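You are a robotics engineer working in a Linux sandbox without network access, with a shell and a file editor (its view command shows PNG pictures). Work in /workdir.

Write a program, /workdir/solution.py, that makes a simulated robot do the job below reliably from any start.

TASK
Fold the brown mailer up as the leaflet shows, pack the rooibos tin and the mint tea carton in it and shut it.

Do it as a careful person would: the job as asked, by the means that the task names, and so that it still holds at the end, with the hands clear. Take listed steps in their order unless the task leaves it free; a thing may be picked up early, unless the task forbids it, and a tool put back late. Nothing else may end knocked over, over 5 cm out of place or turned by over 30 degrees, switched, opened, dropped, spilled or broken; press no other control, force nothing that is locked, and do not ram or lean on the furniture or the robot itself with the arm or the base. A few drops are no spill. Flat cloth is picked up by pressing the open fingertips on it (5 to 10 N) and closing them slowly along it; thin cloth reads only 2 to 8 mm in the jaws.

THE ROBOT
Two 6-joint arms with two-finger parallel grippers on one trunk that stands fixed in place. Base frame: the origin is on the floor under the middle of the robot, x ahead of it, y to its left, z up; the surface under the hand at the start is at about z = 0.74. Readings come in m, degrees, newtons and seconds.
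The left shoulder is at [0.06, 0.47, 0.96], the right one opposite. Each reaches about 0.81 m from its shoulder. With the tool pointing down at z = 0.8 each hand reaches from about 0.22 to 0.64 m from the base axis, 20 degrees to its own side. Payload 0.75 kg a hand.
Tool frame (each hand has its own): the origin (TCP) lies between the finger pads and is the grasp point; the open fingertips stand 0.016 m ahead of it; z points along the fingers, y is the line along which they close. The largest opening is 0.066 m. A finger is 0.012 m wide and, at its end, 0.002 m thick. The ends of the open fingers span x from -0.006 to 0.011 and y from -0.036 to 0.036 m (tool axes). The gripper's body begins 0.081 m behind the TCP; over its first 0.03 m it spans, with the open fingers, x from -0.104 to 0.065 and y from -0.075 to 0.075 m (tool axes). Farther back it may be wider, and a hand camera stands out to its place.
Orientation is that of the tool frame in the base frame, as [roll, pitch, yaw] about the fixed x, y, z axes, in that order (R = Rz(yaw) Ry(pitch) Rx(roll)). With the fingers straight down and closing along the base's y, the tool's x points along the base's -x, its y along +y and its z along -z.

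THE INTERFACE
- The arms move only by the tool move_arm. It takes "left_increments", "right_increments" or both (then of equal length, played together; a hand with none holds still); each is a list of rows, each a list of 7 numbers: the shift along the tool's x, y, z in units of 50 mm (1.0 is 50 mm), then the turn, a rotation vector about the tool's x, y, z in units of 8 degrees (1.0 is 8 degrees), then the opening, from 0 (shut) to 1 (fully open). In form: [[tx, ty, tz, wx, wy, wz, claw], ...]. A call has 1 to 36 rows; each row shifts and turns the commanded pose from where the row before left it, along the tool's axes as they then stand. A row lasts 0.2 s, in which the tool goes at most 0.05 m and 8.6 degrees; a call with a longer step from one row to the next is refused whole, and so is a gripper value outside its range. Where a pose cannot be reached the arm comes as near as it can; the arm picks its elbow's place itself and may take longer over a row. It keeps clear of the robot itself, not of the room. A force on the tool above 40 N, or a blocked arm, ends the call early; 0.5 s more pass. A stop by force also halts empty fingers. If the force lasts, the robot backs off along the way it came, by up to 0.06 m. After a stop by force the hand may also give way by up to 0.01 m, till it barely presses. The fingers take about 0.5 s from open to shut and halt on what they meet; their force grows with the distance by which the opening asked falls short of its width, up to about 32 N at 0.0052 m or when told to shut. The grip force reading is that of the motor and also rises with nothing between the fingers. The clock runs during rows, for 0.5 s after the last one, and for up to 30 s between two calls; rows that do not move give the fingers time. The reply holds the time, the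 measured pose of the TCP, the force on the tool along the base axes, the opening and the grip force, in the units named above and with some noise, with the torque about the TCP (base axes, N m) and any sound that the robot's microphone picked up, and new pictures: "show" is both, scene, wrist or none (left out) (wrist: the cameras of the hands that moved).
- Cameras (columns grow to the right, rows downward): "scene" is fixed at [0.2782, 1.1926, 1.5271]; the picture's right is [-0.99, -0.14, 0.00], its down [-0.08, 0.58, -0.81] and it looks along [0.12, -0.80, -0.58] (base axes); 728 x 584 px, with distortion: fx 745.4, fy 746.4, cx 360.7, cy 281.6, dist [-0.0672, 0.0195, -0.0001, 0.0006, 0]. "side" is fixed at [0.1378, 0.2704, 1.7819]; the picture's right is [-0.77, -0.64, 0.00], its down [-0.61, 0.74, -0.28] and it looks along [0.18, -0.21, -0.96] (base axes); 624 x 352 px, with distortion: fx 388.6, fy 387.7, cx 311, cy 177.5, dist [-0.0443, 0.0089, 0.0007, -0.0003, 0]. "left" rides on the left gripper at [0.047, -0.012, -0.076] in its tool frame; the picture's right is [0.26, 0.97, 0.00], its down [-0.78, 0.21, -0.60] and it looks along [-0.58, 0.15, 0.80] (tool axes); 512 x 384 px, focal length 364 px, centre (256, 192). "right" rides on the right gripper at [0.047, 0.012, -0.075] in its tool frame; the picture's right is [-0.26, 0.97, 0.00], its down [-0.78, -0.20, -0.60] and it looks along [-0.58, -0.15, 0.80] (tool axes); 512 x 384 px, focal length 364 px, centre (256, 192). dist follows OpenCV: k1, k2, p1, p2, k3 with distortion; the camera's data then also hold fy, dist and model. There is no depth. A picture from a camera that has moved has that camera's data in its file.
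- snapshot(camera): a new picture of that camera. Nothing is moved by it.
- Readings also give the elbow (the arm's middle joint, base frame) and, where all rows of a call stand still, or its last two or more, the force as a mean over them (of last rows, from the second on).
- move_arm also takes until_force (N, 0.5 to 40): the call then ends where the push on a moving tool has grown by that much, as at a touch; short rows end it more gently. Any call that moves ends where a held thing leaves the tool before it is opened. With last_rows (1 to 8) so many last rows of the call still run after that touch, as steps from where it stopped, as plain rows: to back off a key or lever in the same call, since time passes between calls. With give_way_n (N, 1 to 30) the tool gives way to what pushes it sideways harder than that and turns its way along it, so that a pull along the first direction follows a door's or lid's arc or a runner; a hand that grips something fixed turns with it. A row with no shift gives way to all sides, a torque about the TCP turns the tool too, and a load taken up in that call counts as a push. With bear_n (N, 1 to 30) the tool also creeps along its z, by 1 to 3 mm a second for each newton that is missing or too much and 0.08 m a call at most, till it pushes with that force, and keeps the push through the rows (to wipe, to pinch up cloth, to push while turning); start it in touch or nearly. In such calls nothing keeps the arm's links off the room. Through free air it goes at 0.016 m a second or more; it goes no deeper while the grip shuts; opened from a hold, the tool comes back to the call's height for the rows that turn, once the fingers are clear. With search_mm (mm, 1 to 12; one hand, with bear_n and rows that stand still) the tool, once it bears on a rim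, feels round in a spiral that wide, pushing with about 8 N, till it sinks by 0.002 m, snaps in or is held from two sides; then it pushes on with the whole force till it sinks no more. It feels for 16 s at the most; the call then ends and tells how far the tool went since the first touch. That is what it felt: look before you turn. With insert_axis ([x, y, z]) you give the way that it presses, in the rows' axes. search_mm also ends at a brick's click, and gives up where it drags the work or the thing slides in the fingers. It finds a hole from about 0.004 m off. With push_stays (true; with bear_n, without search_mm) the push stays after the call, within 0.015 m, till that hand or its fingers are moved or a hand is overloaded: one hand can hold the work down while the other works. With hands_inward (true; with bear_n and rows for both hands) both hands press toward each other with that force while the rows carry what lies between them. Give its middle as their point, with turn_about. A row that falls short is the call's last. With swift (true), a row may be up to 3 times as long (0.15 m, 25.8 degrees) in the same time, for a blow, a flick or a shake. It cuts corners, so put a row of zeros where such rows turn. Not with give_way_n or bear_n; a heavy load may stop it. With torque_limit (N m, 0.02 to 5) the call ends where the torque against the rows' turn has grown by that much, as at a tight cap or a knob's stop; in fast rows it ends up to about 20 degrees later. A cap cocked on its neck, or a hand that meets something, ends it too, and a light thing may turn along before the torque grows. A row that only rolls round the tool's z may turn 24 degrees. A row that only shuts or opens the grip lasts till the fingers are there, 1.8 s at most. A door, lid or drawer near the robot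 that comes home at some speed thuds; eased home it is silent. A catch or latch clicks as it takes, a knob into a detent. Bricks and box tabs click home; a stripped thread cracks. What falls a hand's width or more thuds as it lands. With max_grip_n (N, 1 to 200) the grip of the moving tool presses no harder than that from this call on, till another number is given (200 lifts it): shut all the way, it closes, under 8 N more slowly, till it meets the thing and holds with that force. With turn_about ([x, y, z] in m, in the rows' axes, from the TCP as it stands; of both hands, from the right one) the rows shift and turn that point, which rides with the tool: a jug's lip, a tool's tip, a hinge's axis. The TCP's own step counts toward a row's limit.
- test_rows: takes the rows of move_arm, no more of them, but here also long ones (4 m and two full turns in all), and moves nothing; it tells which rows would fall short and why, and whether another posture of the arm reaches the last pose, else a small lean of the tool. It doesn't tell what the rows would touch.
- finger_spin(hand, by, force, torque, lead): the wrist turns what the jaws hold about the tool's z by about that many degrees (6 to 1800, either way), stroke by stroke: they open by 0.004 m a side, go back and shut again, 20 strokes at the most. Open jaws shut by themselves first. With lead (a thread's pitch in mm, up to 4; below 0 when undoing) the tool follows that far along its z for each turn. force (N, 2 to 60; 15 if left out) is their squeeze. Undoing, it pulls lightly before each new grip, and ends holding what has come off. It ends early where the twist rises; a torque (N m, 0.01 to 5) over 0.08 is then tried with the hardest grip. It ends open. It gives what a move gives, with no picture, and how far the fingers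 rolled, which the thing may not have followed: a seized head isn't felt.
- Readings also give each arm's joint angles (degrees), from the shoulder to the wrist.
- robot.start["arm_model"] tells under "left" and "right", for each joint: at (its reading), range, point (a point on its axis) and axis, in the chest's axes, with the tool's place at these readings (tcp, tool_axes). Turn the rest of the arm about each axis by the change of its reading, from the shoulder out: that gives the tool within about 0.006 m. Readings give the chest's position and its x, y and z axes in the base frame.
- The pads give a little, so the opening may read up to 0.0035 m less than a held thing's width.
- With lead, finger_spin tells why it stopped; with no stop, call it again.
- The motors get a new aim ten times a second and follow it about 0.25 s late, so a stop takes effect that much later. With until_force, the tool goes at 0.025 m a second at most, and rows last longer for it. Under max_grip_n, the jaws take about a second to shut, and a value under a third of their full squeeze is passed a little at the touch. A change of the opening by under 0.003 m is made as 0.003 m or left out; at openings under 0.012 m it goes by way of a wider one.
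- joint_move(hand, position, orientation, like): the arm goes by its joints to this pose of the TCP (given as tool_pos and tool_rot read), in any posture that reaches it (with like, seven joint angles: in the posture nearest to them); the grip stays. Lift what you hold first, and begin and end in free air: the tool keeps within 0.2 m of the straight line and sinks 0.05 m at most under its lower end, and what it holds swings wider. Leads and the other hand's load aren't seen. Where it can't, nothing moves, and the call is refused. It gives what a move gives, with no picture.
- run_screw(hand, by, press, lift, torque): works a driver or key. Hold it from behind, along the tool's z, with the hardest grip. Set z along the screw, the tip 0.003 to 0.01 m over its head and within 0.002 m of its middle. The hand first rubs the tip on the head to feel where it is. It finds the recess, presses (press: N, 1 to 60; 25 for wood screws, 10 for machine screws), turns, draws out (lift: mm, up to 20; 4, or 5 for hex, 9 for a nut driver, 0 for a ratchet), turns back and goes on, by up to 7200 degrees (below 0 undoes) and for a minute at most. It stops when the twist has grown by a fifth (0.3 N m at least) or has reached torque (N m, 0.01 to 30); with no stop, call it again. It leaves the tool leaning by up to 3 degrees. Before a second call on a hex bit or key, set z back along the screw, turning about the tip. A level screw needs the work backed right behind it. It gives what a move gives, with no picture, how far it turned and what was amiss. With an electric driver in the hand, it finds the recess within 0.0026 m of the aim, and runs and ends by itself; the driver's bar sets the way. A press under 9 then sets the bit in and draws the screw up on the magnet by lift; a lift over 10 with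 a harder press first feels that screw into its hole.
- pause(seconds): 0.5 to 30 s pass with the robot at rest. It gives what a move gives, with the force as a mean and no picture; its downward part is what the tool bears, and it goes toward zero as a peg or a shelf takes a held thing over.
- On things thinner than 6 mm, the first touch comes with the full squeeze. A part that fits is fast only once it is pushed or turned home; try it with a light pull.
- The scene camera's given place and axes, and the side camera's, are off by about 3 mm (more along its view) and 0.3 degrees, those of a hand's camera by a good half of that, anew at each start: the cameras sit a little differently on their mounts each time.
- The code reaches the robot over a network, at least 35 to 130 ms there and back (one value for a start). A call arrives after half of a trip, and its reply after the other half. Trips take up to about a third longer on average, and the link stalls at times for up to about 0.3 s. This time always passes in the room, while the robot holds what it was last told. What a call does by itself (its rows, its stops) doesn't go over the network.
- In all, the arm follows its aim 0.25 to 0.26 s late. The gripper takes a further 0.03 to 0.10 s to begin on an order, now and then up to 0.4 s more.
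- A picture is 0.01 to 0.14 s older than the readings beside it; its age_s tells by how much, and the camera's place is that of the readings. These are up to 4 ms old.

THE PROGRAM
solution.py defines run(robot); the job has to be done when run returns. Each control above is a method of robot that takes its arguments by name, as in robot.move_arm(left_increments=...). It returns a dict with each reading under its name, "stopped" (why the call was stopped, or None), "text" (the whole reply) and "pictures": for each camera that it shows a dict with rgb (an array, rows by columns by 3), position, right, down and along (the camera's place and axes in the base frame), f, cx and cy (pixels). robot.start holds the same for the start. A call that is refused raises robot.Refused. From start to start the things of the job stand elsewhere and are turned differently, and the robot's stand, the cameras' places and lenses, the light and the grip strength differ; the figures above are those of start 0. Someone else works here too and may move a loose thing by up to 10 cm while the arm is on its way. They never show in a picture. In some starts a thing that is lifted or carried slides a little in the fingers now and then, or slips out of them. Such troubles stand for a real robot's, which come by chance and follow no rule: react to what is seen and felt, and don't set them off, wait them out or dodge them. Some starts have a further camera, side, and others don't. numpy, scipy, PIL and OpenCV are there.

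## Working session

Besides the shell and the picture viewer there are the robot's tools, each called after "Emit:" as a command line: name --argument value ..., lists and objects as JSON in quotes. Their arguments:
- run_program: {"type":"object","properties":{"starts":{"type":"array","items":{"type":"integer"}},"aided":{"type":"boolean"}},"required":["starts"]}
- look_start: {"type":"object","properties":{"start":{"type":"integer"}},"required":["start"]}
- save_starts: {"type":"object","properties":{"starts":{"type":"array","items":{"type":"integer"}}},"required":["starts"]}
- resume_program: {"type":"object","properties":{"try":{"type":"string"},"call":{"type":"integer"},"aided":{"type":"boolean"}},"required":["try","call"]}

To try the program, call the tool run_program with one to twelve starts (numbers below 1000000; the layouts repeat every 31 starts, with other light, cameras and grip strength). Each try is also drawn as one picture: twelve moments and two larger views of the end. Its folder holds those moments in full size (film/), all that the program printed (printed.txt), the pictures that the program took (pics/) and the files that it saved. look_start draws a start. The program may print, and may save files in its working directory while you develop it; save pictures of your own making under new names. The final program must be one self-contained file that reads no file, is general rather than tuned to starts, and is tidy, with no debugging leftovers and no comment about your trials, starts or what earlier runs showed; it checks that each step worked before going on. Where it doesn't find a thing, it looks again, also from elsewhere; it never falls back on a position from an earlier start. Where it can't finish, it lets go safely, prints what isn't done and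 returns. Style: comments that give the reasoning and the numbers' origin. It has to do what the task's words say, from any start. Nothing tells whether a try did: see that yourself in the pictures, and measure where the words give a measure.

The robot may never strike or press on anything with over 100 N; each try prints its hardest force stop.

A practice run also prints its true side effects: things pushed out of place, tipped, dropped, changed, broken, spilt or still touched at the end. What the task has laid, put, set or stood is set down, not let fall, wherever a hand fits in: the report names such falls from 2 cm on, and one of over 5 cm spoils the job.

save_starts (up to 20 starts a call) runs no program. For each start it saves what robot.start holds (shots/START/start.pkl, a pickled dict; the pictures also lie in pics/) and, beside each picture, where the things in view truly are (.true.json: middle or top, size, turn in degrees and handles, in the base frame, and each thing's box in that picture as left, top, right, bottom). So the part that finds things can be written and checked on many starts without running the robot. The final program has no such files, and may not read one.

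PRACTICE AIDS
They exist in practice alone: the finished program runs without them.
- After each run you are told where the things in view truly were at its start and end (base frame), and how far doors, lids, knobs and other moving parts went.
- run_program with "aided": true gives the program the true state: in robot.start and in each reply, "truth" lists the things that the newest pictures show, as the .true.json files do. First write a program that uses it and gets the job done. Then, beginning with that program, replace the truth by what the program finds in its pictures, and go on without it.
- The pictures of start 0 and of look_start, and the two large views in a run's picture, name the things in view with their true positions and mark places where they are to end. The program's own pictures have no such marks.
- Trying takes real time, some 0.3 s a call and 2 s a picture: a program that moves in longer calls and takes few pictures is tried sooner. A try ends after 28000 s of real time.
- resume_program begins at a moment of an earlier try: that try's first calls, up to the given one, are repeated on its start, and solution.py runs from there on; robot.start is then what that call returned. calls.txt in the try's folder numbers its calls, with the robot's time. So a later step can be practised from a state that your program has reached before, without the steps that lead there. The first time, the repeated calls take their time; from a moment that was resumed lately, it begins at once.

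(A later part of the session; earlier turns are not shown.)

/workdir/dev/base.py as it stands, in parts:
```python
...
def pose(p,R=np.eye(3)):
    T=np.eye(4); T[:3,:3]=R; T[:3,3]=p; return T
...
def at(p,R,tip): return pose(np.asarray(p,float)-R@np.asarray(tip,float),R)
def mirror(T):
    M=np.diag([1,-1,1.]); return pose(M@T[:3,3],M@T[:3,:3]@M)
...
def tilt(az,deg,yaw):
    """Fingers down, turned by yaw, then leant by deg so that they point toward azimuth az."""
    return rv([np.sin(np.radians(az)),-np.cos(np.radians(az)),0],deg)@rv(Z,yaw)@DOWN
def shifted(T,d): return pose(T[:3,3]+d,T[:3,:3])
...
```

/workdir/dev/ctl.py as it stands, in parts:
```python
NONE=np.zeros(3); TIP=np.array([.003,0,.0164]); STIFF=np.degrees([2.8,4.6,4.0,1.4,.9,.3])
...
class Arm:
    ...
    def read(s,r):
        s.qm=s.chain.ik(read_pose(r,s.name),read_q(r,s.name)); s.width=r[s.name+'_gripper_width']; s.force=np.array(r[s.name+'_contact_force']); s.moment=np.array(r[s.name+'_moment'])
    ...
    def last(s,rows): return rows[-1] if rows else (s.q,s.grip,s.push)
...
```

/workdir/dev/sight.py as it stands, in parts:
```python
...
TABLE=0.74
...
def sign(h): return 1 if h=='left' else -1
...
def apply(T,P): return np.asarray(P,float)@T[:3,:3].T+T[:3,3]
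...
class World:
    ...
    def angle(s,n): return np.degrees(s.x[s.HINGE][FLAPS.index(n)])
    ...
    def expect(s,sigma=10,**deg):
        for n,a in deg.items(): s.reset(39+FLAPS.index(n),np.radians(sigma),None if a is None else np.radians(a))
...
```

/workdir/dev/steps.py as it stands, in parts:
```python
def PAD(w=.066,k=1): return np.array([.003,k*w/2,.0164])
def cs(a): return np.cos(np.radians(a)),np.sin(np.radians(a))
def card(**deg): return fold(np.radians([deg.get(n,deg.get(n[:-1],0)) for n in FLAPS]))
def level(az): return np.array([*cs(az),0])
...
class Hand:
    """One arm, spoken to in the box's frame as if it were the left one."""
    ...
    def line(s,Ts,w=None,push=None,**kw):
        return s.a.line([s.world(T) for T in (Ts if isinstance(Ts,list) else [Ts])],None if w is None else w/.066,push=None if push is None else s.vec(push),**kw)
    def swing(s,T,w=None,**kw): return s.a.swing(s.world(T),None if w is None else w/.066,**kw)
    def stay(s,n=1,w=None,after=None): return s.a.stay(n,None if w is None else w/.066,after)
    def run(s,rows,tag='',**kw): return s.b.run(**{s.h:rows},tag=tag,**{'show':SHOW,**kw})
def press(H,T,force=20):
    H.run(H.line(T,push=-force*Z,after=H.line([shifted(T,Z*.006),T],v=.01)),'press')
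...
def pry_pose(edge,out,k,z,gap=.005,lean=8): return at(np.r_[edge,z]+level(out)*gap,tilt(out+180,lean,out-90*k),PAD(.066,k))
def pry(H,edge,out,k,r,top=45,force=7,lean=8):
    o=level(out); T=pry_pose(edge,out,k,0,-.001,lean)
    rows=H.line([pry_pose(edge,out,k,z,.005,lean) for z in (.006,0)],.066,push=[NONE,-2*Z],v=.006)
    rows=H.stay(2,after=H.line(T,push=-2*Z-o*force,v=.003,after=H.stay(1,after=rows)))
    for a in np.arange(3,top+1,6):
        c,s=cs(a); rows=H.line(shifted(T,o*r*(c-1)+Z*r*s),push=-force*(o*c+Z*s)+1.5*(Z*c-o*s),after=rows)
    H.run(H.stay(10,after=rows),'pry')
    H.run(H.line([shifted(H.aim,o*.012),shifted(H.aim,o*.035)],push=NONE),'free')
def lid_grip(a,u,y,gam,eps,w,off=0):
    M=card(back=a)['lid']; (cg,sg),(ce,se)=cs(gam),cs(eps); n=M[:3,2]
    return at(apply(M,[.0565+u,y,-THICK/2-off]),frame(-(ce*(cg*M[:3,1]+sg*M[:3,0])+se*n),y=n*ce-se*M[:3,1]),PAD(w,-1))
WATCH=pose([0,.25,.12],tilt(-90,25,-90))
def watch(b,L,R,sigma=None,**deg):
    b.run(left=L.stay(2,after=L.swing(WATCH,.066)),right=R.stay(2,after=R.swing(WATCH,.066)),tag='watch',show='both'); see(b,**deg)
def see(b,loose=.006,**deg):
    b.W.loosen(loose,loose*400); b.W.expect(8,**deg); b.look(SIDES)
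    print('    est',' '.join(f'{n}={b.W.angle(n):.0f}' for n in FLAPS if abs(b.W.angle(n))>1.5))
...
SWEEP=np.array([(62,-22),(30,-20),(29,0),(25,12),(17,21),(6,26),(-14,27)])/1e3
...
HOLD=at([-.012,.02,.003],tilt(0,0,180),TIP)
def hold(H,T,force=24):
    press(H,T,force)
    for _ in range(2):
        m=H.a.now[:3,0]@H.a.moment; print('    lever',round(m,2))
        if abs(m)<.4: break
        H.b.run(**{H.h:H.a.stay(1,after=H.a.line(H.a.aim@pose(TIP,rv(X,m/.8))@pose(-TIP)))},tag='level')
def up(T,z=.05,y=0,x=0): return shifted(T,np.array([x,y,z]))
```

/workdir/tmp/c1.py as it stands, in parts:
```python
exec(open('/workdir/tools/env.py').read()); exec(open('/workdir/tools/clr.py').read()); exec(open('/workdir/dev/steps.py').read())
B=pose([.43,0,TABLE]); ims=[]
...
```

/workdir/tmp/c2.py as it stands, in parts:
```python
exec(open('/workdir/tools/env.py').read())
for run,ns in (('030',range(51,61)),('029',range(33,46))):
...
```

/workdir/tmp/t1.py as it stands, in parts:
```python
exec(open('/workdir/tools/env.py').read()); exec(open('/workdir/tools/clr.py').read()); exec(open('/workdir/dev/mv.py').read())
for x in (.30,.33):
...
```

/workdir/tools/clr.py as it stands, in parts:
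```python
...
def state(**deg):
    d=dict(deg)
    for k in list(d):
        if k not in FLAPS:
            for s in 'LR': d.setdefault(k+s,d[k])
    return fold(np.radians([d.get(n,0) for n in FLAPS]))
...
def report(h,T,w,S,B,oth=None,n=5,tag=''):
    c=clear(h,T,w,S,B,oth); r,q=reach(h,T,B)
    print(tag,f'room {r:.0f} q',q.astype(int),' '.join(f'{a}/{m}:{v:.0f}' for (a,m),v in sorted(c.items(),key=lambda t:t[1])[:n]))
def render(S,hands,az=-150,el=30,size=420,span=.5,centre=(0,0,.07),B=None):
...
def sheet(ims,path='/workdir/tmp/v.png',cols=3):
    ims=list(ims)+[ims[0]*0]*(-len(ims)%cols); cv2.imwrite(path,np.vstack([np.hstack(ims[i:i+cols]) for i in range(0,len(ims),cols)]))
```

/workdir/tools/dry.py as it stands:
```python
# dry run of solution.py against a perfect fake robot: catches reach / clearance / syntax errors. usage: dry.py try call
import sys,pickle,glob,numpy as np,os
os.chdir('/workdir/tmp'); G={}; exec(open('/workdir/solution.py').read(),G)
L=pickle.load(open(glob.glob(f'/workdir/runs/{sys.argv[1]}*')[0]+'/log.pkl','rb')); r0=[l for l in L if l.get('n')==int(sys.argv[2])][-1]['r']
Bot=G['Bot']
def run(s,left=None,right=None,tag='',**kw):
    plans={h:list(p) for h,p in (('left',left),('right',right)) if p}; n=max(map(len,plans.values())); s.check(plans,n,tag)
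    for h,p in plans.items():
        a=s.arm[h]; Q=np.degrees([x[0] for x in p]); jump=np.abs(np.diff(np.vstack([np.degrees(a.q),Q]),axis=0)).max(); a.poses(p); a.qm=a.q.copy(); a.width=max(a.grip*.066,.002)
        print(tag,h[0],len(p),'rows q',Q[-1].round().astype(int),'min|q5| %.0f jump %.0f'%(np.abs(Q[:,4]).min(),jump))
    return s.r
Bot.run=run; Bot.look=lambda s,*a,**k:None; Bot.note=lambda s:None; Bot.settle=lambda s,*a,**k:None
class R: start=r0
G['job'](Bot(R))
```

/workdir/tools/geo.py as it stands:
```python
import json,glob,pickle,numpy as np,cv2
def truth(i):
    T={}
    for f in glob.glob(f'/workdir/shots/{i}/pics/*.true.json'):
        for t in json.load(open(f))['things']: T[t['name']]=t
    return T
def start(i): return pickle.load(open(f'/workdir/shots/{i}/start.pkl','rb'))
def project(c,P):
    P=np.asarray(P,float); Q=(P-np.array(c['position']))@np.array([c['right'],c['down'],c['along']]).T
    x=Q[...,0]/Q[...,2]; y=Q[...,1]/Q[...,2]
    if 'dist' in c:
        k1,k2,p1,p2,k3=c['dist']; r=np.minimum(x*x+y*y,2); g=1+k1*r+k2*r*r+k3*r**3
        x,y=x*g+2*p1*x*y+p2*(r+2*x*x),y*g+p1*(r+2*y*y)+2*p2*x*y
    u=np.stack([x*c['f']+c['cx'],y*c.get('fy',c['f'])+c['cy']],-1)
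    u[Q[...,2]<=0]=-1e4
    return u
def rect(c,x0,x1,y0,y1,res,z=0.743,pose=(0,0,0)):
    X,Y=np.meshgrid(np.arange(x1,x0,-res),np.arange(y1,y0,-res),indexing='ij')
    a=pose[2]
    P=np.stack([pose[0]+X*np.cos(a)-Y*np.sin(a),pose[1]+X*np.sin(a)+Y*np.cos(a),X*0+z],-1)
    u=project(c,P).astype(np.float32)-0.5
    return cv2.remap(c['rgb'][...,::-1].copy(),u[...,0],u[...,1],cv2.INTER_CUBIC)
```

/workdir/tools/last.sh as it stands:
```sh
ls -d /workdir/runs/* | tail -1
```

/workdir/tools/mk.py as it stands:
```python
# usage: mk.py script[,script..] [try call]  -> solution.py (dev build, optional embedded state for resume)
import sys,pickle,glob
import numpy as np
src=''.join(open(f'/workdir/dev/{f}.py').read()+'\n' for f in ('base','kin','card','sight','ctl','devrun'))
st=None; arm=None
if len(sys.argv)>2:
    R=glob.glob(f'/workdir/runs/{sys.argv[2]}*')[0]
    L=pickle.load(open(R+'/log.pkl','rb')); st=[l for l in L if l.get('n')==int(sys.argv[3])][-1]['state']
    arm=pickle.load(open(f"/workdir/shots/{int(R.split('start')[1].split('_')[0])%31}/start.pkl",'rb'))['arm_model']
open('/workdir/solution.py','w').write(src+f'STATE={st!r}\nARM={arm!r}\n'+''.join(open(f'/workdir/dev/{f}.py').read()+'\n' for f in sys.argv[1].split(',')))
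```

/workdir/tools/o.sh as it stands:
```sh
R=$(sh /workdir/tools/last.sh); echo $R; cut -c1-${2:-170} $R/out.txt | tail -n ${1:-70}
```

```bash
cd /workdir; sh tools/o.sh
```

```text
/workdir/runs/031_start18
#51 over r -13 -20 53 e 2 0 3 F -11 -13 2 w66 | T 439 -3 -3 back=74 front=84
#52 press r -15 -20 19 e 0 0 -1 F 9 10 18 w66 | T 439 -3 -3 back=74 front=84
#53 drag r -44 -21 19 e -2 -3 0 F 13 9 9 w66 | 
#54 off l 6 247 121 e 0 -1 0 F 3 -1 -4 w66 | #54 off r -11 -19 44 e 4 1 4 F 3 6 -5 w66 | T 409 -1 -1 back=73 front=83
    look [(41, 78), (298, 444)] [408.9  -2.6  -1.1]
    est front=83 back=72 lid=3 wingL=3
#55 press r -13 -22 18 e 2 -2 -1 F 10 15 25 w66 | T 409 -1 -1 back=73 front=83
    lever 0.08
#56 over l -101 168 66 e 2 0 -3 F 2 0 4 w38 | T 409 -1 -1 back=73 front=83
#57 behind l -98 136 48 e 2 -1 -2 F -5 4 5 w38 | T 409 -1 -1 back=73 front=83
#58 sweep l -55 98 43 e -2 6 -7 F -16 22 12 w36 | T 418 -12 -5 back=73 fearL=15 front=105 outerL=-2 topL=2
#59 pinch l -60 92 49 e 1 0 0 F 5 -4 -6 w0 | T 418 -12 -5 back=73 fearL=4 front=88
#60 out l -55 174 49 e 1 -2 0 F 5 -4 -7 w50 | T 418 -12 -5 back=73 fearL=3 front=84
#61 over l 111 189 66 e 2 -2 0 F -9 1 4 w50 | T 418 -12 -5 back=73 front=84 wingL=3
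#62 behind l 111 138 47 e 4 -1 1 F -9 6 6 w38 | T 418 -12 -5 back=73 bearL=3 front=84 wingL=3
#63 sweep l 63 94 46 e 3 -1 0 F -9 5 5 w38 | T 418 -12 -5 back=78 bearL=98 fearL=3 front=84 wingL=3
#64 pinch l 74 97 46 e 5 2 -1 F -7 5 5 w0 | T 418 -12 -5 back=78 bearL=88 fearL=3 front=84 wingL=3
#65 out l 65 177 47 e 2 -2 1 F 8 -3 -8 w50 | T 418 -12 -5 back=78 bearL=50 fearL=3 front=84 wingL=3
#66 watch l 1 248 119 e 1 -2 -1 F 9 -3 -3 w66 | T 418 -12 -5 back=78 bearL=50 fearL=3 front=84
```

```bash
cd /workdir; python3 - <<'E'
s=open('dev/steps.py').read()
a=s.index('SWEEP='); c=s.index('HOLD=')
s=s[:a]+'''SWEEP=np.array([(72,-17,20,40),(42,-16,15,40),(43,-3,15,40),(41,13,16,40),(32,27,19,37),(18,37,28,30),(2,40,36,24),(-14,38,37,23)])
def ear_poses(b,wall):
    k=1 if wall=='back' else -1; lean=1/np.tan(np.radians(b.W.angle(wall)))
    return lambda dy,n,z,slope,w=50:at(np.array([k*(56.5+z*lean-n+w/2),95+dy,z])/1e3,tilt(-90,90-(slope if k>0 else 40),-90),TIP)
def fold_ear(H,wall):
    b=H.b; P=ear_poses(b,wall); dy,n,z,slope=SWEEP[-1]
    H.run(H.line([P(*p) for p in SWEEP[:2]],.05,v=.015),'behind')
    H.run(H.line([P(*p) for p in SWEEP[2:5]],v=.006),'sweep')
    H.run(H.line([P(*p) for p in SWEEP[5:]],v=.006),'sweep')
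    rows=None
    for t in np.linspace(1,0,8)[1:]: rows=H.line(P(dy,n*t,z,slope,50*t),.05*t,after=rows)
    H.run(H.stay(15,after=rows),'pinch')
    H.run(H.line([P(10,36,z,slope,60),P(70,36,z+10,slope+8,60)],v=.015,after=H.line(P(dy,36,z,slope,60),.06,v=.002)),'out')
'''+s[c:]
open('dev/steps.py','w').write(s)
E
cat > dev/e20.py <<'E'
def job(b):
    L,R=Hand(b,'left'),Hand(b,'right')
    P=ear_poses(b,'front')
    L.run(L.swing(up(P(*SWEEP[0]),.03),.05),'over')
    fold_ear(L,'front')
    P=ear_poses(b,'back'); L.run(L.line([up(P(*SWEEP[0]),.03,.02)]),'over')
    fold_ear(L,'back')
    L.run(L.swing(WATCH,.066),'watch')
E
python3 tools/mk.py steps,e20 031 55; python3 tools/dry.py 031 55 2>&1 | grep -E 'CLOSE|Fail|Error'
```

```text
(no output)
```

Emit:
resume_program --try "031_start18" --call 55 --aided true

```text
start 18: the program ran to its end; ended at 213 s after 13 calls; force stops 0; side effects: mailer is still touched; picture: runs/032_start18/film.png
truly, at the start (base frame, m): brown mailer middle [0.304, -0.007, 0.741], turned -88.0 degrees; rooibos tin middle [0.378, 0.31, 0.749], turned -57.0 degrees; brown mailer inside top [0.308, -0.006, 0.743], turned -88.0 degrees; mint tea carton middle [0.396, -0.294, 0.749], turned 32.0 degrees; brown mailer right back ear middle [0.396, -0.123, 0.741], turned to 0.0 degrees (shut 90.0, open 0.0); brown mailer right wall top middle [0.311, -0.171, 0.741], turned to 0.0 degrees (shut 90.0, open 0.0); brown mailer right inner wall middle [0.312, -0.206, 0.741], turned to 0.0 degrees (shut 90.0, open 0.0); brown mailer right outer wall middle [0.31, -0.137, 0.741], turned to -0.0 degrees (shut 90.0, open 0.0); brown mailer right lid wing middle [0.483, -0.11, 0.741], turned to 0.0 degrees (shut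 90.0, open 0.0); brown mailer right front ear middle [0.223, -0.13, 0.741], turned to -0.0 degrees (shut 90.0, open 0.0); brown mailer left inner wall middle [0.296, 0.192, 0.741], turned to 0.0 degrees (shut 90.0, open 0.0); brown mailer back wall middle [0.392, -0.003, 0.741], turned to -0.0 degrees (shut 90.0, open 0.0); brown mailer left wall top middle [0.298, 0.158, 0.741], turned to 0.0 degrees (shut 90.0, open 0.0); brown mailer left back ear middle [0.386, 0.117, 0.741], turned to 0.0 degrees (shut 90.0, open 0.0); brown mailer left outer wall middle [0.299, 0.123, 0.741], turned to -0.0 degrees (shut 90.0, open 0.0); brown mailer lid middle [0.479, 0.0, 0.741], turned to -0.0 degrees (shut 90.0, open 0.0)
truly, at the end (base frame, m): brown mailer middle [0.409, -0.002, 0.741], turned -91.0 degrees; rooibos tin middle [0.378, 0.31, 0.749], turned -57.0 degrees; brown mailer inside top [0.413, -0.002, 0.743], turned -91.0 degrees; mint tea carton middle [0.396, -0.294, 0.749], turned 32.0 degrees; brown mailer front wall middle [0.349, -0.001, 0.772], turned to 82.9 degrees (shut 90.0, open 0.0); brown mailer back wall middle [0.476, -0.004, 0.772], turned to 71.7 degrees (shut 90.0, open 0.0); brown mailer right outer wall middle [0.406, -0.132, 0.742], turned to 0.0 degrees (shut 90.0, open 0.0); brown mailer right front ear middle [0.346, -0.121, 0.771], turned to -0.6 degrees (shut 90.0, open 0.0); brown mailer left front ear middle [0.376, 0.09, 0.774], turned to 98.6 degrees (shut 90.0, open 0.0); brown mailer right back ear middle [0.473, -0.124, 0.77], turned to -1.1 degrees (shut 90.0, open 0.0); brown mailer left inner wall middle [0.414, 0.197, 0.742], turned to -0.0 degrees (shut 90.0, open 0.0); brown mailer left back ear middle [0.454, 0.088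, 0.778], turned to 98.5 degrees (shut 90.0, open 0.0); brown mailer right wall top middle [0.405, -0.167, 0.742], turned to 0.0 degrees (shut 90.0, open 0.0); brown mailer lid middle [0.503, -0.004, 0.853], turned to -0.1 degrees (shut 90.0, open 0.0); brown mailer left wall top middle [0.413, 0.163, 0.742], turned to 0.2 degrees (shut 90.0, open 0.0); brown mailer left outer wall middle [0.412, 0.128, 0.742], turned to 0.0 degrees (shut 90.0, open 0.0)
truly, parts that move: brown mailer right back ear turns from 90 (shut) to 0 (open) degrees: 0 at the start, -1.1 to 0 on the way, -1.1 at the end; brown mailer right wall top turns from 90 (shut) to 0 (open) degrees: 0 at the start, 0 to 0.1 on the way, 0 at the end; brown mailer right inner wall turns from 90 (shut) to 0 (open) degrees: 0 at the start, 0 to 0 on the way, 0 at the end; brown mailer right outer wall turns from 90 (shut) to 0 (open) degrees: -0 at the start, -0 to 0.1 on the way, 0 at the end; brown mailer right lid wing turns from 90 (shut) to 0 (open) degrees: 0 at the start, 0 to 0.2 on the way, 0.2 at the end; brown mailer right front ear turns from 90 (shut) to 0 (open) degrees: -0 at the start, -0.6 to -0 on the way, -0.6 at the end; brown mailer left inner wall turns from 90 (shut) to 0 (open) degrees: 0 at the start, 0 to 0 on the way, -0 at the end; brown mailer back wall turns from 90 (shut) to 0 (open) degrees: -0 at the start, -0 to 84.2 on the way, 71.7 at the end
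```

```bash
cd /workdir; sh tools/o.sh
```

```text
/workdir/runs/032_start18
#56 over l -100 178 61 e 1 0 -2 F 2 0 3 w50 | T 409 -1 -1 back=73 front=83
#57 behind l -93 151 26 e 6 3 -2 F -5 11 7 w50 | T 409 -1 -1 back=73 fearL=3 front=83
#58 sweep l -57 137 29 e 0 0 -3 F -6 5 4 w50 | T 409 -1 -1 back=73 fearL=48 front=85
#59 sweep l -44 91 49 e 4 0 -1 F -5 5 4 w50 | T 409 -1 -1 back=73 fearL=112 front=79 wingL=3
#60 pinch l -60 91 49 e 1 0 -1 F 6 -5 -3 w5 | T 408 -1 -1 back=73 fearL=172 front=86 wingL=3
#61 out l -56 175 60 e 1 -1 1 F 7 -5 -8 w60 | T 408 -1 -1 back=73 fearL=99 front=83
#62 over l 105 196 63 e 0 -1 0 F -9 2 4 w60 | T 408 -1 -1 back=73 fearL=99 front=83 wingL=3
#63 behind l 105 147 28 e 3 -1 0 F -8 5 4 w50 | T 408 -1 -1 back=73 fearL=99 front=83 wingL=3
#64 sweep l 62 139 31 e 2 0 -1 F 10 -4 -8 w50 | T 408 -1 -1 back=84 bearL=38 fearL=99 front=83 wingL=3
#65 sweep l 57 95 46 e 2 0 0 F -9 5 6 w50 | T 408 -1 -1 back=72 bearL=116 fearL=99 front=83 wingL=3
#66 pinch l 67 93 47 e -1 -2 0 F -14 7 8 w8 | T 409 -2 -1 back=74 bearL=172 fearL=99 front=83 wingL=3
#67 out l 67 176 59 e 2 -2 1 F 9 -2 -8 w60 | T 409 -2 -1 back=72 bearL=98 fearL=99 front=83 wingL=3
#68 watch l 1 249 119 e 1 -1 -1 F 6 -2 -2 w66 | T 409 -2 -1 back=72 bearL=98 fearL=99 front=83
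```

```bash
cd /workdir
cat >> dev/steps.py <<'E'
ROLL=np.array([(0,20,45,-100,0),(15,33,45,-100,0),(30,43,45,-105,0),(48,52,38,-128,0),(68,62,28,-160,24),(84,76,22,-180,56),(90,95,19,-180,56),(91,120,15,-180,48),(91,145,10,-180,33),(91,165,6,-180,19),(91,180,4,-180,8)])
def roll_pose(a,psi,lean,yaw,w,x=-.012):
    M=card(outer=a,top=psi/2,inner=psi/2)['innerL']; c,s=cs(max(a+psi,65)); off=np.interp(a+psi,[100,185,230],[.0052,.003,.0016])
    p=apply(M,[x,.2286,0])+np.array([0,off*s-.017*c,-off*c-.017*s]); R=tilt(-90,lean,yaw)
    return at(p,R,PAD(w/1e3,-np.sign(R[1,1])))
def ROLL_HOLD(): return at([-.012,.033,.003],tilt(-90,12,180),PAD(.02,1))
E
cat > tmp/c1.py <<'E'
exec(open('/workdir/tools/env.py').read()); exec(open('/workdir/tools/clr.py').read()); exec(open('/workdir/dev/steps.py').read())
B=pose([.41,0,TABLE]); ims=[]; Hd=mirror(ROLL_HOLD())
for i,k in enumerate(ROLL):
    T=roll_pose(*k); w=k[4]/1e3; S=state(front=86,back=86,fearL=90,bearL=90,fearR=90,bearR=90,outerR=90,topR=90,innerR=90,outerL=k[0],topL=k[1]/2,innerL=k[1]/2)
    report('left',T,w,S,B,(Hd,.02),tag=f'{k[:2]}',n=5)
    if i in(0,3,5,6,8,10): ims.append(render(S,[(T,w),(Hd,.02)],az=180,el=8,centre=(0,.09,.1),size=380,span=.45))
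S=state(front=86,back=86,fear=90,bear=90,outerR=90,topR=90,innerR=90,outerL=90,topL=45,innerL=45)
report('right',Hd,.02,S,B,n=8)
sheet(ims,cols=3)
E
python3 tmp/c1.py
```

```text
[ 0 20] room 22 q [  16   35  119   79   44 -153] f+/innerL:-5 f-/innerL:-2 f-/table:2 f+/table:2 cam/table:22
[15 33] room 32 q [  19   28  119   74   44 -143] f+/innerL:-2 f-/innerL:-0 f-/table:45 f+/table:45 f+/topL:46
[30 43] room 37 q [  23   25  117   71   43 -138] f+/innerL:-0 f-/innerL:0 f-/topL:42 f+/topL:42 f-/outerL:48
[48 52] room 36 q [  31   23  110   55   40 -139] f+/innerL:0 f-/innerL:1 f-/topL:40 f+/topL:41 rail/wingL:42
[68 62] room 30 q [  38   25  101   34   41 -145] f+/innerL:1 f-/innerL:11 f-/topL:23 f-/outerL:29 cam/wingL:32
[84 76] room 21 q [  42   30   94   24   43 -154] f+/innerL:2 f-/topL:8 f-/outerL:8 f-/innerL:12 cam/wingL:18
[90 95] room 26 q [  44   34   90   20   44 -149] f+/innerL:2 f-/outerL:3 f-/fearL:6 f-/topL:9 f-/innerL:15
[ 91 120] room 31 q [  45   38   87   15   45 -144] f-/outerL:0 f+/innerL:1 f-/fearL:3 f-/topL:11 f-/bearL:14
[ 91 145] room 30 q [  46   40   85    9   48 -139] f-/outerL:-2 f+/innerL:0 f-/fearL:1 f-/topL:9 rail/other:11
[ 91 165] room 29 q [  47   41   83    5   52 -136] f-/outerL:-2 f+/innerL:0 f-/fearL:1 f-/topL:7 rail/other:9
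[ 91 180] room 28 q [  47   42   82    3   53 -135] f-/outerL:-2 f+/innerL:-1 f+/topL:-1 f-/fearL:1 f+/fearL:3
 room 23 q [  49   47   77   11   47 -138] f+/topR:-14 f+/innerR:-9 f+/fearR:-5 f+/base:-5 f+/outerR:-2 f+/table:-2 f-/base:0 f-/table:3
```

View /workdir/tmp/v.png

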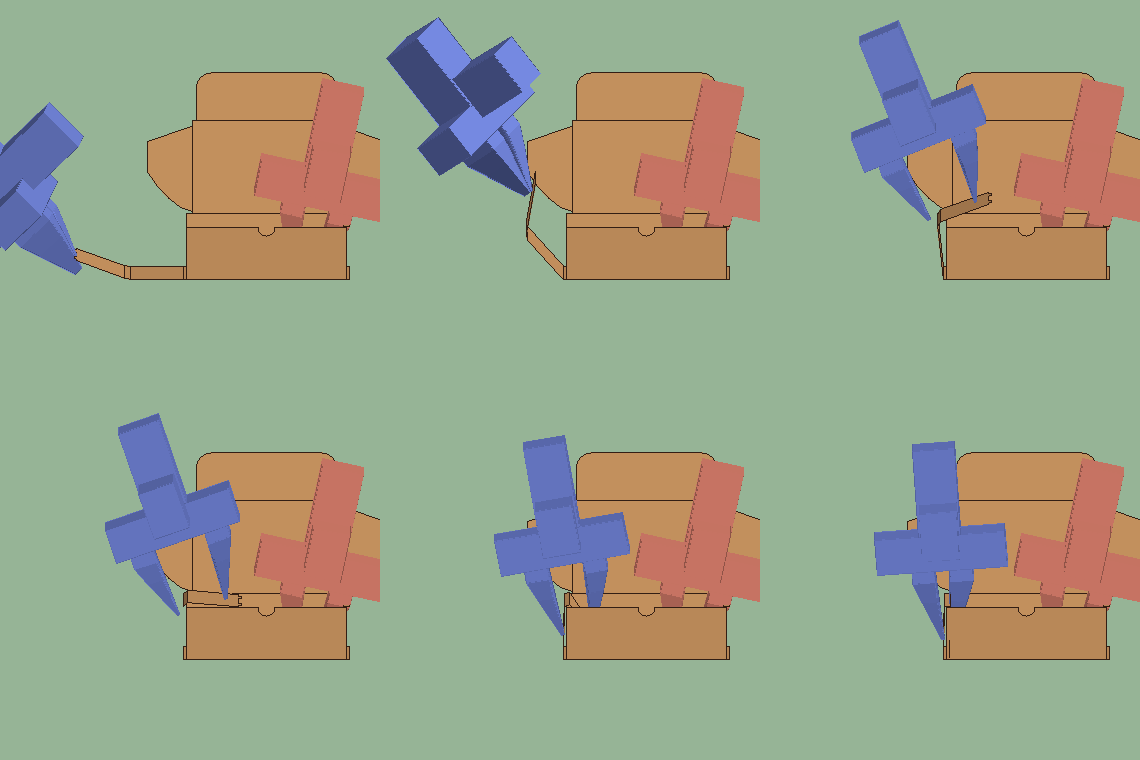

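```bash
cd /workdir; python3 - <<'E'
s=open('dev/steps.py').read()
a=s.index('def ROLL_HOLD')
s=s[:a]+'''ROLL_HOLD=at([-.012,.038,.003],tilt(-90,12,180),TIP)
def leave(H): H.run(H.swing(WATCH,.066,after=H.line([H.aim,up(H.aim,.075),up(H.aim,.1,.1)],push=NONE)),'leave')
def come(H,T,w): H.run(H.line(up(T,.03),after=H.line(up(T,.085),after=H.swing(up(T,.1,.1),w))),'come')
def ears(H):
    b=H.b; P=ear_poses(b,'front'); H.run(H.swing(up(P(*SWEEP[0]),.03),.05),'over'); fold_ear(H,'front')
    P=ear_poses(b,'back'); H.run(H.line([up(P(*SWEEP[0]),.03,.02)]),'over'); fold_ear(H,'back')
    H.run(H.swing(WATCH,.066),'watch')
def roll(H):
    edge=(-.012,.2286); H.run(H.swing(pry_pose(edge,90,-1,.03),.066),'over')
    pry(H,edge,90,-1,.067,57)
    T=roll_pose(*ROLL[0]); H.run(H.line([up(T,.004,.025),up(T,0,.008),T],v=.008,after=H.swing(up(T,.05,.04),0)),'under')
    for i,j in ((0,2),(2,4),(4,6),(6,8),(8,10)):
        rows=None
        for t in np.arange(i,j,.25)+.25:
            k=[np.interp(t,np.arange(len(ROLL)),c) for c in ROLL.T]; rows=H.line(roll_pose(*k),k[4]/1e3,after=rows,v=.008)
        H.run(rows,f'roll{j}')
    H.run(H.stay(15,0),'pinch')
    H.run(H.line(up(H.aim,.08),after=H.stay(3,.04)),'off')
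'''
open('dev/steps.py','w').write(s)
E
cat > dev/e21.py <<'E'
def job(b):
    L,R=Hand(b,'left'),Hand(b,'right')
    leave(R); watch(b,L,R,fearL=98,bearL=98,front=83,back=72)
    come(L,HOLD,.066); hold(L,HOLD); ears(R)
    L.run(L.line([L.aim,up(L.aim,.02),up(ROLL_HOLD,.02)],0,push=NONE),'shift'); press(L,ROLL_HOLD,22)
    roll(R); R.run(R.swing(WATCH,.066),'watch')
E
python3 tools/mk.py steps,e21 032 68; python3 tools/dry.py 032 68 2>&1 | grep -E 'CLOSE|Fail|Error|roll|under|pry'
```

```text
pry r 30 rows q [  39   27  100   11   48 -143] min|q5| 37 jump 1
under r 26 rows q [  15   34  121   84   43 -153] min|q5| 43 jump 5
roll2 r 16 rows q [  22   24  118   75   43 -137] min|q5| 43 jump 1
roll4 r 16 rows q [  38   24  102   37   40 -143] min|q5| 39 jump 3
roll6 r 8 rows q [  43   34   91   22   43 -146] min|q5| 40 jump 3
   CLOSE roll8: hands 6
roll8 r 8 rows q [  46   39   86   11   48 -136] min|q5| 44 jump 2
   CLOSE roll10: hands 4
roll10 r 8 rows q [  46   41   83    6   53 -132] min|q5| 49 jump 1
   CLOSE pinch: hands 5
   CLOSE off: hands 5
```

```bash
cd /workdir; sed -i 's/ROLL_HOLD=at(\[-.012,.038/ROLL_HOLD=at([-.012,.042/' dev/steps.py; python3 tools/mk.py steps,e21 032 68
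```

```text
(no output)
```

Emit:
resume_program --try "032_start18" --call 68 --aided true

```text
start 18: the program ran to its end; ended at 313 s after 31 calls; force stops 0; side effects: mailer is still touched; picture: runs/033_start18/film.png
truly, at the start (base frame, m): brown mailer middle [0.304, -0.007, 0.741], turned -88.0 degrees; rooibos tin middle [0.378, 0.31, 0.749], turned -57.0 degrees; brown mailer inside top [0.308, -0.006, 0.743], turned -88.0 degrees; mint tea carton middle [0.396, -0.294, 0.749], turned 32.0 degrees; brown mailer right back ear middle [0.396, -0.123, 0.741], turned to 0.0 degrees (shut 90.0, open 0.0); brown mailer right wall top middle [0.311, -0.171, 0.741], turned to 0.0 degrees (shut 90.0, open 0.0); brown mailer right inner wall middle [0.312, -0.206, 0.741], turned to 0.0 degrees (shut 90.0, open 0.0); brown mailer right outer wall middle [0.31, -0.137, 0.741], turned to -0.0 degrees (shut 90.0, open 0.0); brown mailer right lid wing middle [0.483, -0.11, 0.741], turned to 0.0 degrees (shut 90.0, open 0.0); brown mailer right front ear middle [0.223, -0.13, 0.741], turned to -0.0 degrees (shut 90.0, open 0.0); brown mailer left inner wall middle [0.296, 0.192, 0.741], turned to 0.0 degrees (shut 90.0, open 0.0); brown mailer back wall middle [0.392, -0.003, 0.741], turned to -0.0 degrees (shut 90.0, open 0.0); brown mailer left wall top middle [0.298, 0.158, 0.741], turned to 0.0 degrees (shut 90.0, open 0.0); brown mailer left back ear middle [0.386, 0.117, 0.741], turned to 0.0 degrees (shut 90.0, open 0.0); brown mailer left outer wall middle [0.299, 0.123, 0.741], turned to -0.0 degrees (shut 90.0, open 0.0); brown mailer lid middle [0.479, 0.0, 0.741], turned to -0.0 degrees (shut 90.0, open 0.0)
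truly, at the end (base frame, m): brown mailer middle [0.409, 0.002, 0.741], turned -91.0 degrees; rooibos tin middle [0.378, 0.31, 0.749], turned -57.0 degrees; brown mailer inside top [0.413, 0.002, 0.743], turned -91.0 degrees; mint tea carton middle [0.401, -0.28, 0.749], turned 31.0 degrees; brown mailer left front ear middle [0.375, 0.094, 0.774], turned to 98.2 degrees (shut 90.0, open 0.0); brown mailer front wall middle [0.349, 0.003, 0.772], turned to 82.8 degrees (shut 90.0, open 0.0); brown mailer left back ear middle [0.451, 0.093, 0.777], turned to 98.2 degrees (shut 90.0, open 0.0); brown mailer left outer wall middle [0.411, 0.132, 0.742], turned to 0.5 degrees (shut 90.0, open 0.0); brown mailer back wall middle [0.474, 0.002, 0.772], turned to 75.0 degrees (shut 90.0, open 0.0); brown mailer right inner wall middle [0.406, -0.197, 0.742], turned to -0.0 degrees (shut 90.0, open 0.0); brown mailer right front ear middle [0.372, -0.094, 0.775], turned to 85.2 degrees (shut 90.0, open 0.0); brown mailer lid middle [0.496, 0.001, 0.855], turned to -0.4 degrees (shut 90.0, open 0.0); brown mailer right back ear middle [0.448, -0.089, 0.777], turned to 98.2 degrees (shut 90.0, open 0.0); brown mailer right wall top middle [0.407, -0.162, 0.742], turned to 0.0 degrees (shut 90.0, open 0.0); brown mailer left lid wing middle [0.497, 0.112, 0.856], turned to 2.8 degrees (shut 90.0, open 0.0); brown mailer left inner wall middle [0.412, 0.202, 0.742], turned to -0.0 degrees (shut 90.0, open 0.0)
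truly, parts that move: brown mailer right back ear turns from 90 (shut) to 0 (open) degrees: 0 at the start, -2.4 to 172 on the way, 98.2 at the end; brown mailer right wall top turns from 90 (shut) to 0 (open) degrees: 0 at the start, 0 to 0.1 on the way, 0 at the end; brown mailer right inner wall turns from 90 (shut) to 0 (open) degrees: 0 at the start, 0 to 0 on the way, -0 at the end; brown mailer right outer wall turns from 90 (shut) to 0 (open) degrees: -0 at the start, -0 to 0.2 on the way, 0.2 at the end; brown mailer right lid wing turns from 90 (shut) to 0 (open) degrees: 0 at the start, 0 to 0.2 on the way, 0.1 at the end; brown mailer right front ear turns from 90 (shut) to 0 (open) degrees: -0 at the start, -0.6 to 172 on the way, 85.2 at the end; brown mailer left inner wall turns from 90 (shut) to 0 (open) degrees: 0 at the start, 0 to 0 on the way, -0 at the end; brown mailer back wall turns from 90 (shut) to 0 (open) degrees: -0 at the start, -0 to 84.2 on the way, 75 at the end
```

```bash
cd /workdir; sh tools/o.sh 70 200 | sed 's/bearL=9. //; s/fearL=9. //; s/ wingL=3//'
```

```text
/workdir/runs/033_start18
#69 leave r 0 -250 120 e 0 0 0 F 10 4 -4 w66 | T 409 -2 -1
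#70 watch l 0 249 120 e 0 -1 0 F 8 -5 -4 w66 | #70 watch r 0 -250 120 e 0 0 0 F 9 2 -4 w66 | T 409 -2 -1
    look [(360, 456), (307, 452)] [408.6  -3.9  -1.6]
    est front=84 back=71 lid=3
#71 come l -13 19 50 e 2 -1 1 F 1 -2 4 w66 | T 409 -2 -1 back=72 front=83
#72 press l -14 20 18 e 1 0 -1 F -1 2 25 w66 | T 409 -2 -1 back=72 front=83
    lever -0.29
#73 over r -101 -178 62 e 0 -1 -1 F 1 0 4 w50 | T 409 -2 -1 back=72 front=83
#74 behind r -95 -150 28 e 4 -2 0 F -5 -8 8 w50 | T 409 -2 -1 back=72 fearR=2 front=83
#75 sweep r -55 -138 31 e 1 0 -1 F -8 -3 4 w50 | T 409 -2 -1 back=72 fearR=47 front=86
#76 sweep r -44 -92 51 e 4 0 2 F -6 -5 5 w50 | T 409 -2 -1 back=72 fearR=109 front=79
#77 pinch r -58 -92 50 e 3 0 0 F 7 6 -4 w4 | T 409 -2 -1 back=72 fearR=172 front=89
#78 out r -55 -175 60 e 1 1 0 F 6 4 -8 w60 | T 409 -2 -1 back=72 fearR=99 front=83
#79 over r 106 -197 64 e 1 1 2 F -10 -2 3 w60 | T 409 -2 -1 back=72 fearR=99 front=83
#80 behind r 107 -148 29 e 4 0 1 F -9 -7 6 w50 | T 409 -2 -1 back=72 bearR=-2 fearR=99 front=83
#81 sweep r 64 -139 30 e 2 -1 -1 F 10 2 -8 w50 | T 409 -2 -1 back=83 bearR=37 fearR=99 front=83
#82 sweep r 59 -95 47 e 3 0 1 F -8 -5 6 w50 | T 409 -2 -1 back=71 bearR=114 fearR=99 front=83
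#83 pinch r 67 -93 47 e -3 1 1 F -14 -6 8 w7 | T 410 -2 -1 back=75 bearR=172 fearR=99 front=83
#84 out r 68 -177 58 e 1 0 0 F 8 2 -7 w60 | T 410 -2 -1 back=75 bearR=98 fearR=99 front=83
#85 watch r 0 -249 120 e 0 1 0 F 10 2 -4 w66 | T 410 -2 -1 back=75 bearR=98 fearR=99 front=83
#86 shift l -12 45 39 e 3 0 0 F 8 -9 -3 w0 | T 410 1 -1 back=75 bearR=98 fearR=99 front=83
#87 press l -14 48 18 e 1 2 -1 F 10 -11 24 w0 | T 410 1 -1 back=75 bearR=98 fearR=99 front=83
#88 over r -13 -202 52 e 2 1 1 F -7 -5 4 w66 | T 410 1 -1 back=75 bearR=98 fearR=99 front=83
#89 pry r -15 -160 79 e 0 6 2 F 0 -1 -5 w66 | T 410 2 -1 back=75 bearR=98 fearR=99 front=83
#90 free r -13 -201 77 e 2 1 0 F 8 6 -3 w66 | T 410 2 -1 back=75 bearR=98 fearR=99 front=83
#91 under r -11 -231 20 e 2 1 1 F -6 -2 5 w0 | T 409 2 -1 back=75 bearR=98 fearR=99 front=83
#92 roll2 r -11 -184 92 e 2 0 0 F 1 -1 -6 w0 | T 409 2 -1 back=75 bearR=98 fearR=99 front=83
#93 roll4 r -17 -114 113 e 1 -1 0 F -6 -6 2 w24 | T 409 2 -1 back=75 bearR=98 fearR=99 front=83
#94 roll6 r -13 -82 76 e 2 0 1 F -8 -7 2 w56 | T 409 2 -1 back=75 bearR=98 fearR=99 front=83
#95 roll8 r -12 -84 46 e 3 1 1 F -8 -8 2 w33 | T 409 2 -1 back=75 bearR=98 fearR=99 front=83
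   CLOSE roll10: hands 7
#96 roll10 r -13 -94 38 e 2 0 1 F -6 -7 2 w9 | T 409 2 -1 back=75 bearR=98 fearR=86 front=83
#97 pinch r -13 -93 39 e 2 2 2 F 10 12 -8 w3 | T 409 2 -1 back=75 bearR=98 fearR=85 front=83
#98 off r -13 -94 117 e 2 1 0 F 0 1 -6 w39 | T 409 2 -1 back=75 bearR=98 fearR=85 front=83
#99 watch r 1 -251 120 e 1 -1 0 F 10 3 -4 w66 | T 409 2 -1 back=75 bearR=98 fearR=85 front=83
```

```bash
cd /workdir; cat > dev/e22.py <<'E'
def job(b):
    L,R=Hand(b,'left'),Hand(b,'right'); H=R; edge=(-.012,.2286); out=90;k=-1;lean=8;force=7;r=.067
    o=level(out); T=pry_pose(edge,out,k,0,-.001,lean)
    def tip(): print('     tip',(apply(H.now,PAD(.066,k))*1e3).round(1),b.arm['right'].way,H.a.moment)
    H.run(H.stay(1,after=H.line([pry_pose(edge,out,k,z,.005,lean) for z in (.006,0)],.066,push=[NONE,-2*Z],v=.006)),'down'); tip()
    H.run(H.stay(2,after=H.line(T,push=-2*Z-o*force,v=.003)),'in'); tip()
    for a in np.arange(3,22,6):
        c,s=cs(a); H.run(H.line(shifted(T,o*r*(c-1)+Z*r*s),push=-force*(o*c+Z*s)+1.5*(Z*c-o*s)),'arc'); tip()
E
python3 tools/mk.py steps,e22 033 88
```

```text
(no output)
```

Emit:
resume_program --try "033_start18" --call 88 --aided true

```text
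start 18: the program ran to its end; ended at 281 s after 6 calls; force stops 0; side effects: mailer is still touched; picture: runs/034_start18/film.png
truly, at the start (base frame, m): brown mailer middle [0.304, -0.007, 0.741], turned -88.0 degrees; rooibos tin middle [0.378, 0.31, 0.749], turned -57.0 degrees; brown mailer inside top [0.308, -0.006, 0.743], turned -88.0 degrees; mint tea carton middle [0.396, -0.294, 0.749], turned 32.0 degrees; brown mailer right back ear middle [0.396, -0.123, 0.741], turned to 0.0 degrees (shut 90.0, open 0.0); brown mailer right wall top middle [0.311, -0.171, 0.741], turned to 0.0 degrees (shut 90.0, open 0.0); brown mailer right inner wall middle [0.312, -0.206, 0.741], turned to 0.0 degrees (shut 90.0, open 0.0); brown mailer right outer wall middle [0.31, -0.137, 0.741], turned to -0.0 degrees (shut 90.0, open 0.0); brown mailer right lid wing middle [0.483, -0.11, 0.741], turned to 0.0 degrees (shut 90.0, open 0.0); brown mailer right front ear middle [0.223, -0.13, 0.741], turned to -0.0 degrees (shut 90.0, open 0.0); brown mailer left inner wall middle [0.296, 0.192, 0.741], turned to 0.0 degrees (shut 90.0, open 0.0); brown mailer back wall middle [0.392, -0.003, 0.741], turned to -0.0 degrees (shut 90.0, open 0.0); brown mailer left wall top middle [0.298, 0.158, 0.741], turned to 0.0 degrees (shut 90.0, open 0.0); brown mailer left back ear middle [0.386, 0.117, 0.741], turned to 0.0 degrees (shut 90.0, open 0.0); brown mailer left outer wall middle [0.299, 0.123, 0.741], turned to -0.0 degrees (shut 90.0, open 0.0); brown mailer lid middle [0.479, 0.0, 0.741], turned to -0.0 degrees (shut 90.0, open 0.0)
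truly, at the end (base frame, m): brown mailer middle [0.41, 0.002, 0.741], turned -91.0 degrees; rooibos tin middle [0.378, 0.31, 0.749], turned -57.0 degrees; brown mailer inside top [0.414, 0.002, 0.743], turned -91.0 degrees; mint tea carton middle [0.396, -0.294, 0.749], turned 32.0 degrees; brown mailer right inner wall middle [0.407, -0.197, 0.742], turned to 0.0 degrees (shut 90.0, open 0.0); brown mailer left front ear middle [0.375, 0.094, 0.774], turned to 98.2 degrees (shut 90.0, open 0.0); brown mailer right wall top middle [0.407, -0.163, 0.742], turned to 0.0 degrees (shut 90.0, open 0.0); brown mailer front wall middle [0.349, 0.003, 0.773], turned to 83.1 degrees (shut 90.0, open 0.0); brown mailer left back ear middle [0.451, 0.093, 0.777], turned to 98.2 degrees (shut 90.0, open 0.0); brown mailer right outer wall middle [0.408, -0.128, 0.742], turned to 0.5 degrees (shut 90.0, open 0.0); brown mailer left outer wall middle [0.411, 0.132, 0.742], turned to 0.3 degrees (shut 90.0, open 0.0); brown mailer back wall middle [0.474, 0.001, 0.772], turned to 75.0 degrees (shut 90.0, open 0.0); brown mailer right front ear middle [0.373, -0.089, 0.774], turned to 98.6 degrees (shut 90.0, open 0.0); brown mailer right back ear middle [0.449, -0.09, 0.777], turned to 98.2 degrees (shut 90.0, open 0.0); brown mailer right lid wing middle [0.495, -0.11, 0.856], turned to 0.2 degrees (shut 90.0, open 0.0); brown mailer lid middle [0.497, 0.001, 0.855], turned to -0.4 degrees (shut 90.0, open 0.0)
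truly, parts that move: brown mailer right back ear turns from 90 (shut) to 0 (open) degrees: 0 at the start, -2.4 to 172 on the way, 98.2 at the end; brown mailer right wall top turns from 90 (shut) to 0 (open) degrees: 0 at the start, 0 to 0 on the way, 0 at the end; brown mailer right inner wall turns from 90 (shut) to 0 (open) degrees: 0 at the start, 0 to 0 on the way, 0 at the end; brown mailer right outer wall turns from 90 (shut) to 0 (open) degrees: -0 at the start, -0 to 0.5 on the way, 0.5 at the end; brown mailer right lid wing turns from 90 (shut) to 0 (open) degrees: 0 at the start, 0 to 0.2 on the way, 0.2 at the end; brown mailer right front ear turns from 90 (shut) to 0 (open) degrees: -0 at the start, -0.6 to 172 on the way, 98.6 at the end; brown mailer left inner wall turns from 90 (shut) to 0 (open) degrees: 0 at the start, 0 to 0 on the way, -0 at the end; brown mailer back wall turns from 90 (shut) to 0 (open) degrees: -0 at the start, -0 to 83.2 on the way, 75 at the end
```

```bash
cd /workdir; sh tools/o.sh 70 200 | sed -E 's/(bear|fear)[LR]=9. //g; s/ wingL=3//'; python3 tools/pics.py 89:r,90:r,91:r 3 0.9
```

```text
/workdir/runs/034_start18
#89 down r -16 -203 20 e -1 0 -1 F 2 1 5 w66 | T 410 2 -1 back=75 front=83
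     tip [-12.7 233.9  -0.9] [ 1.  1.  1.  1. -1. -1.] [-0.14  0.19  0.1 ]
#90 in r -13 -193 22 e 2 5 1 F -9 -10 3 w66 | T 410 2 -1 back=75 front=83
     tip [-10.  222.8   1.1] [ 1.  1. -1. -1.  1.  1.] [ 0.06 -0.14 -0.08]
#91 arc r -13 -188 30 e 2 10 5 F 1 0 -5 w66 | T 410 2 -1 back=75 front=83
     tip [ -8.9 217.5   8.4] [ 1. -1. -1. -1.  1.  1.] [-0.18  0.16  0.06]
#92 arc r -12 -185 37 e 3 11 6 F 0 1 -6 w66 | T 410 2 -1 back=75 front=83
     tip [ -8.3 214.7  15.7] [ 1. -1. -1. -1.  1.  1.] [ 0.14 -0.18 -0.07]
#93 arc r -13 -184 42 e 2 11 4 F 0 -1 -6 w66 | T 410 2 -1 back=75 front=83
     tip [ -9.2 213.9  20.9] [ 1. -1. -1. -1.  1.  1.] [ 0.08 -0.18 -0.02]
#94 arc r -13 -183 48 e 2 10 4 F 0 -1 -7 w66 | T 410 2 -1 back=75 front=83
     tip [ -9.7 212.4  27. ] [ 1. -1. -1. -1.  1.  1.] [ 0.16 -0.16 -0.08]
```

View /workdir/tmp/v.png

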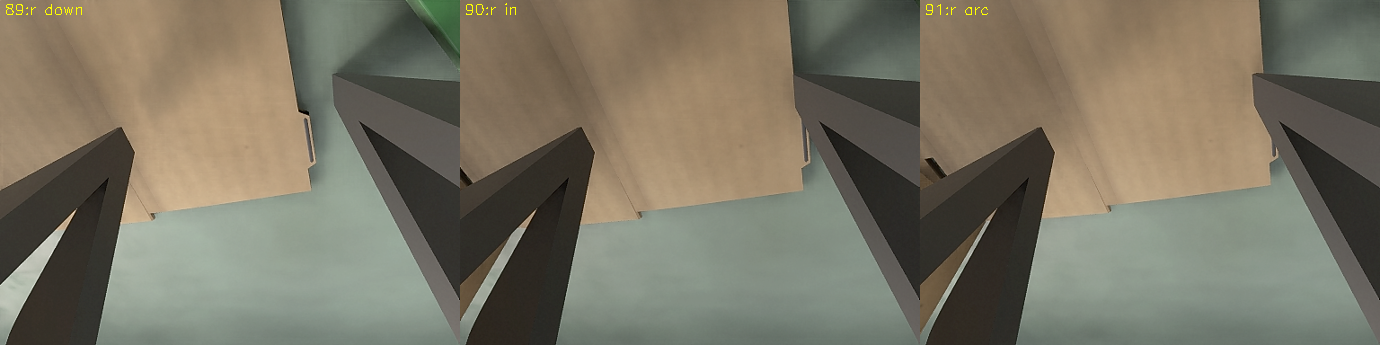

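```bash
cd /workdir; python3 - <<'E'
s=open('dev/steps.py').read()
a=s.index('def pry(H'); c=s.index('def lid_grip')
s=s[:a]+'''def pry(H,edge,out,k,r,top=45,force=7,lean=8):
    o=level(out); T=pry_pose(edge,out,k,0,-.004,lean)
    rows=H.line([pry_pose(edge,out,k,z,.006,lean) for z in (.006,0)],.066,push=[NONE,-4*Z],v=.006)
    H.run(H.stay(2,after=H.line(T,push=-4*Z-o*force,v=.003,after=H.stay(1,after=rows))),'feel')
    d=(apply(H.now,PAD(.066,k))-np.r_[edge,0]); print('    edge at',(d*1e3).round(1)); T=pry_pose(edge,out,k,0,d@o-.001,lean)
    rows=H.line(T,push=-Z-o*force)
    for a in np.r_[1,4,np.arange(9,top+1,6)]:
        c,s=cs(a); rows=H.line(shifted(T,o*r*(c-1)+Z*r*s),push=-force*(o*c+Z*s)+1.5*(Z*c-o*s),after=rows)
    H.run(H.stay(10,after=rows),'pry')
    H.run(H.line([shifted(H.aim,o*.012),shifted(H.aim,o*.035)],push=NONE),'free')
'''+s[c:]
s=s.replace("""'over')
    pry(H,edge,90,-1,.067,57)
""","""'over'); see(H.b)
    pry(H,edge,90,-1,.067,57); see(H.b,.002,**{'inner'+H.S:14,'top'+H.S:5})
""")
open('dev/steps.py','w').write(s)
E
cat > dev/e21.py <<'E'
def job(b):
    L,R=Hand(b,'left'),Hand(b,'right'); b.W.expect(3,fearR=98,bearR=98,back=75)
    roll(R); R.run(R.swing(WATCH,.066),'watch')
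E
python3 tools/mk.py steps,e21 033 87; cat > tools/o.sh <<'E'
R=$(sh /workdir/tools/last.sh); echo $R; awk '{i=index($0,"| T "); if(i>0){h=substr($0,1,i); n=split(substr($0,i+4),a," "); o=""; p=a[1]" "a[2]" "a[3]; if(p!=pp)o=" T "p; pp=p; for(k=4;k<=n;k++){split(a[k],kv,"="); d=kv[2]-L[kv[1]]; if(d>1.5||d<-1.5||kv[2]==""){o=o" "a[k]; L[kv[1]]=kv[2]}} print h o} else print}' $R/out.txt | cut -c1-${2:-200} | tail -n ${1:-80}
E
```

```text
(no output)
```

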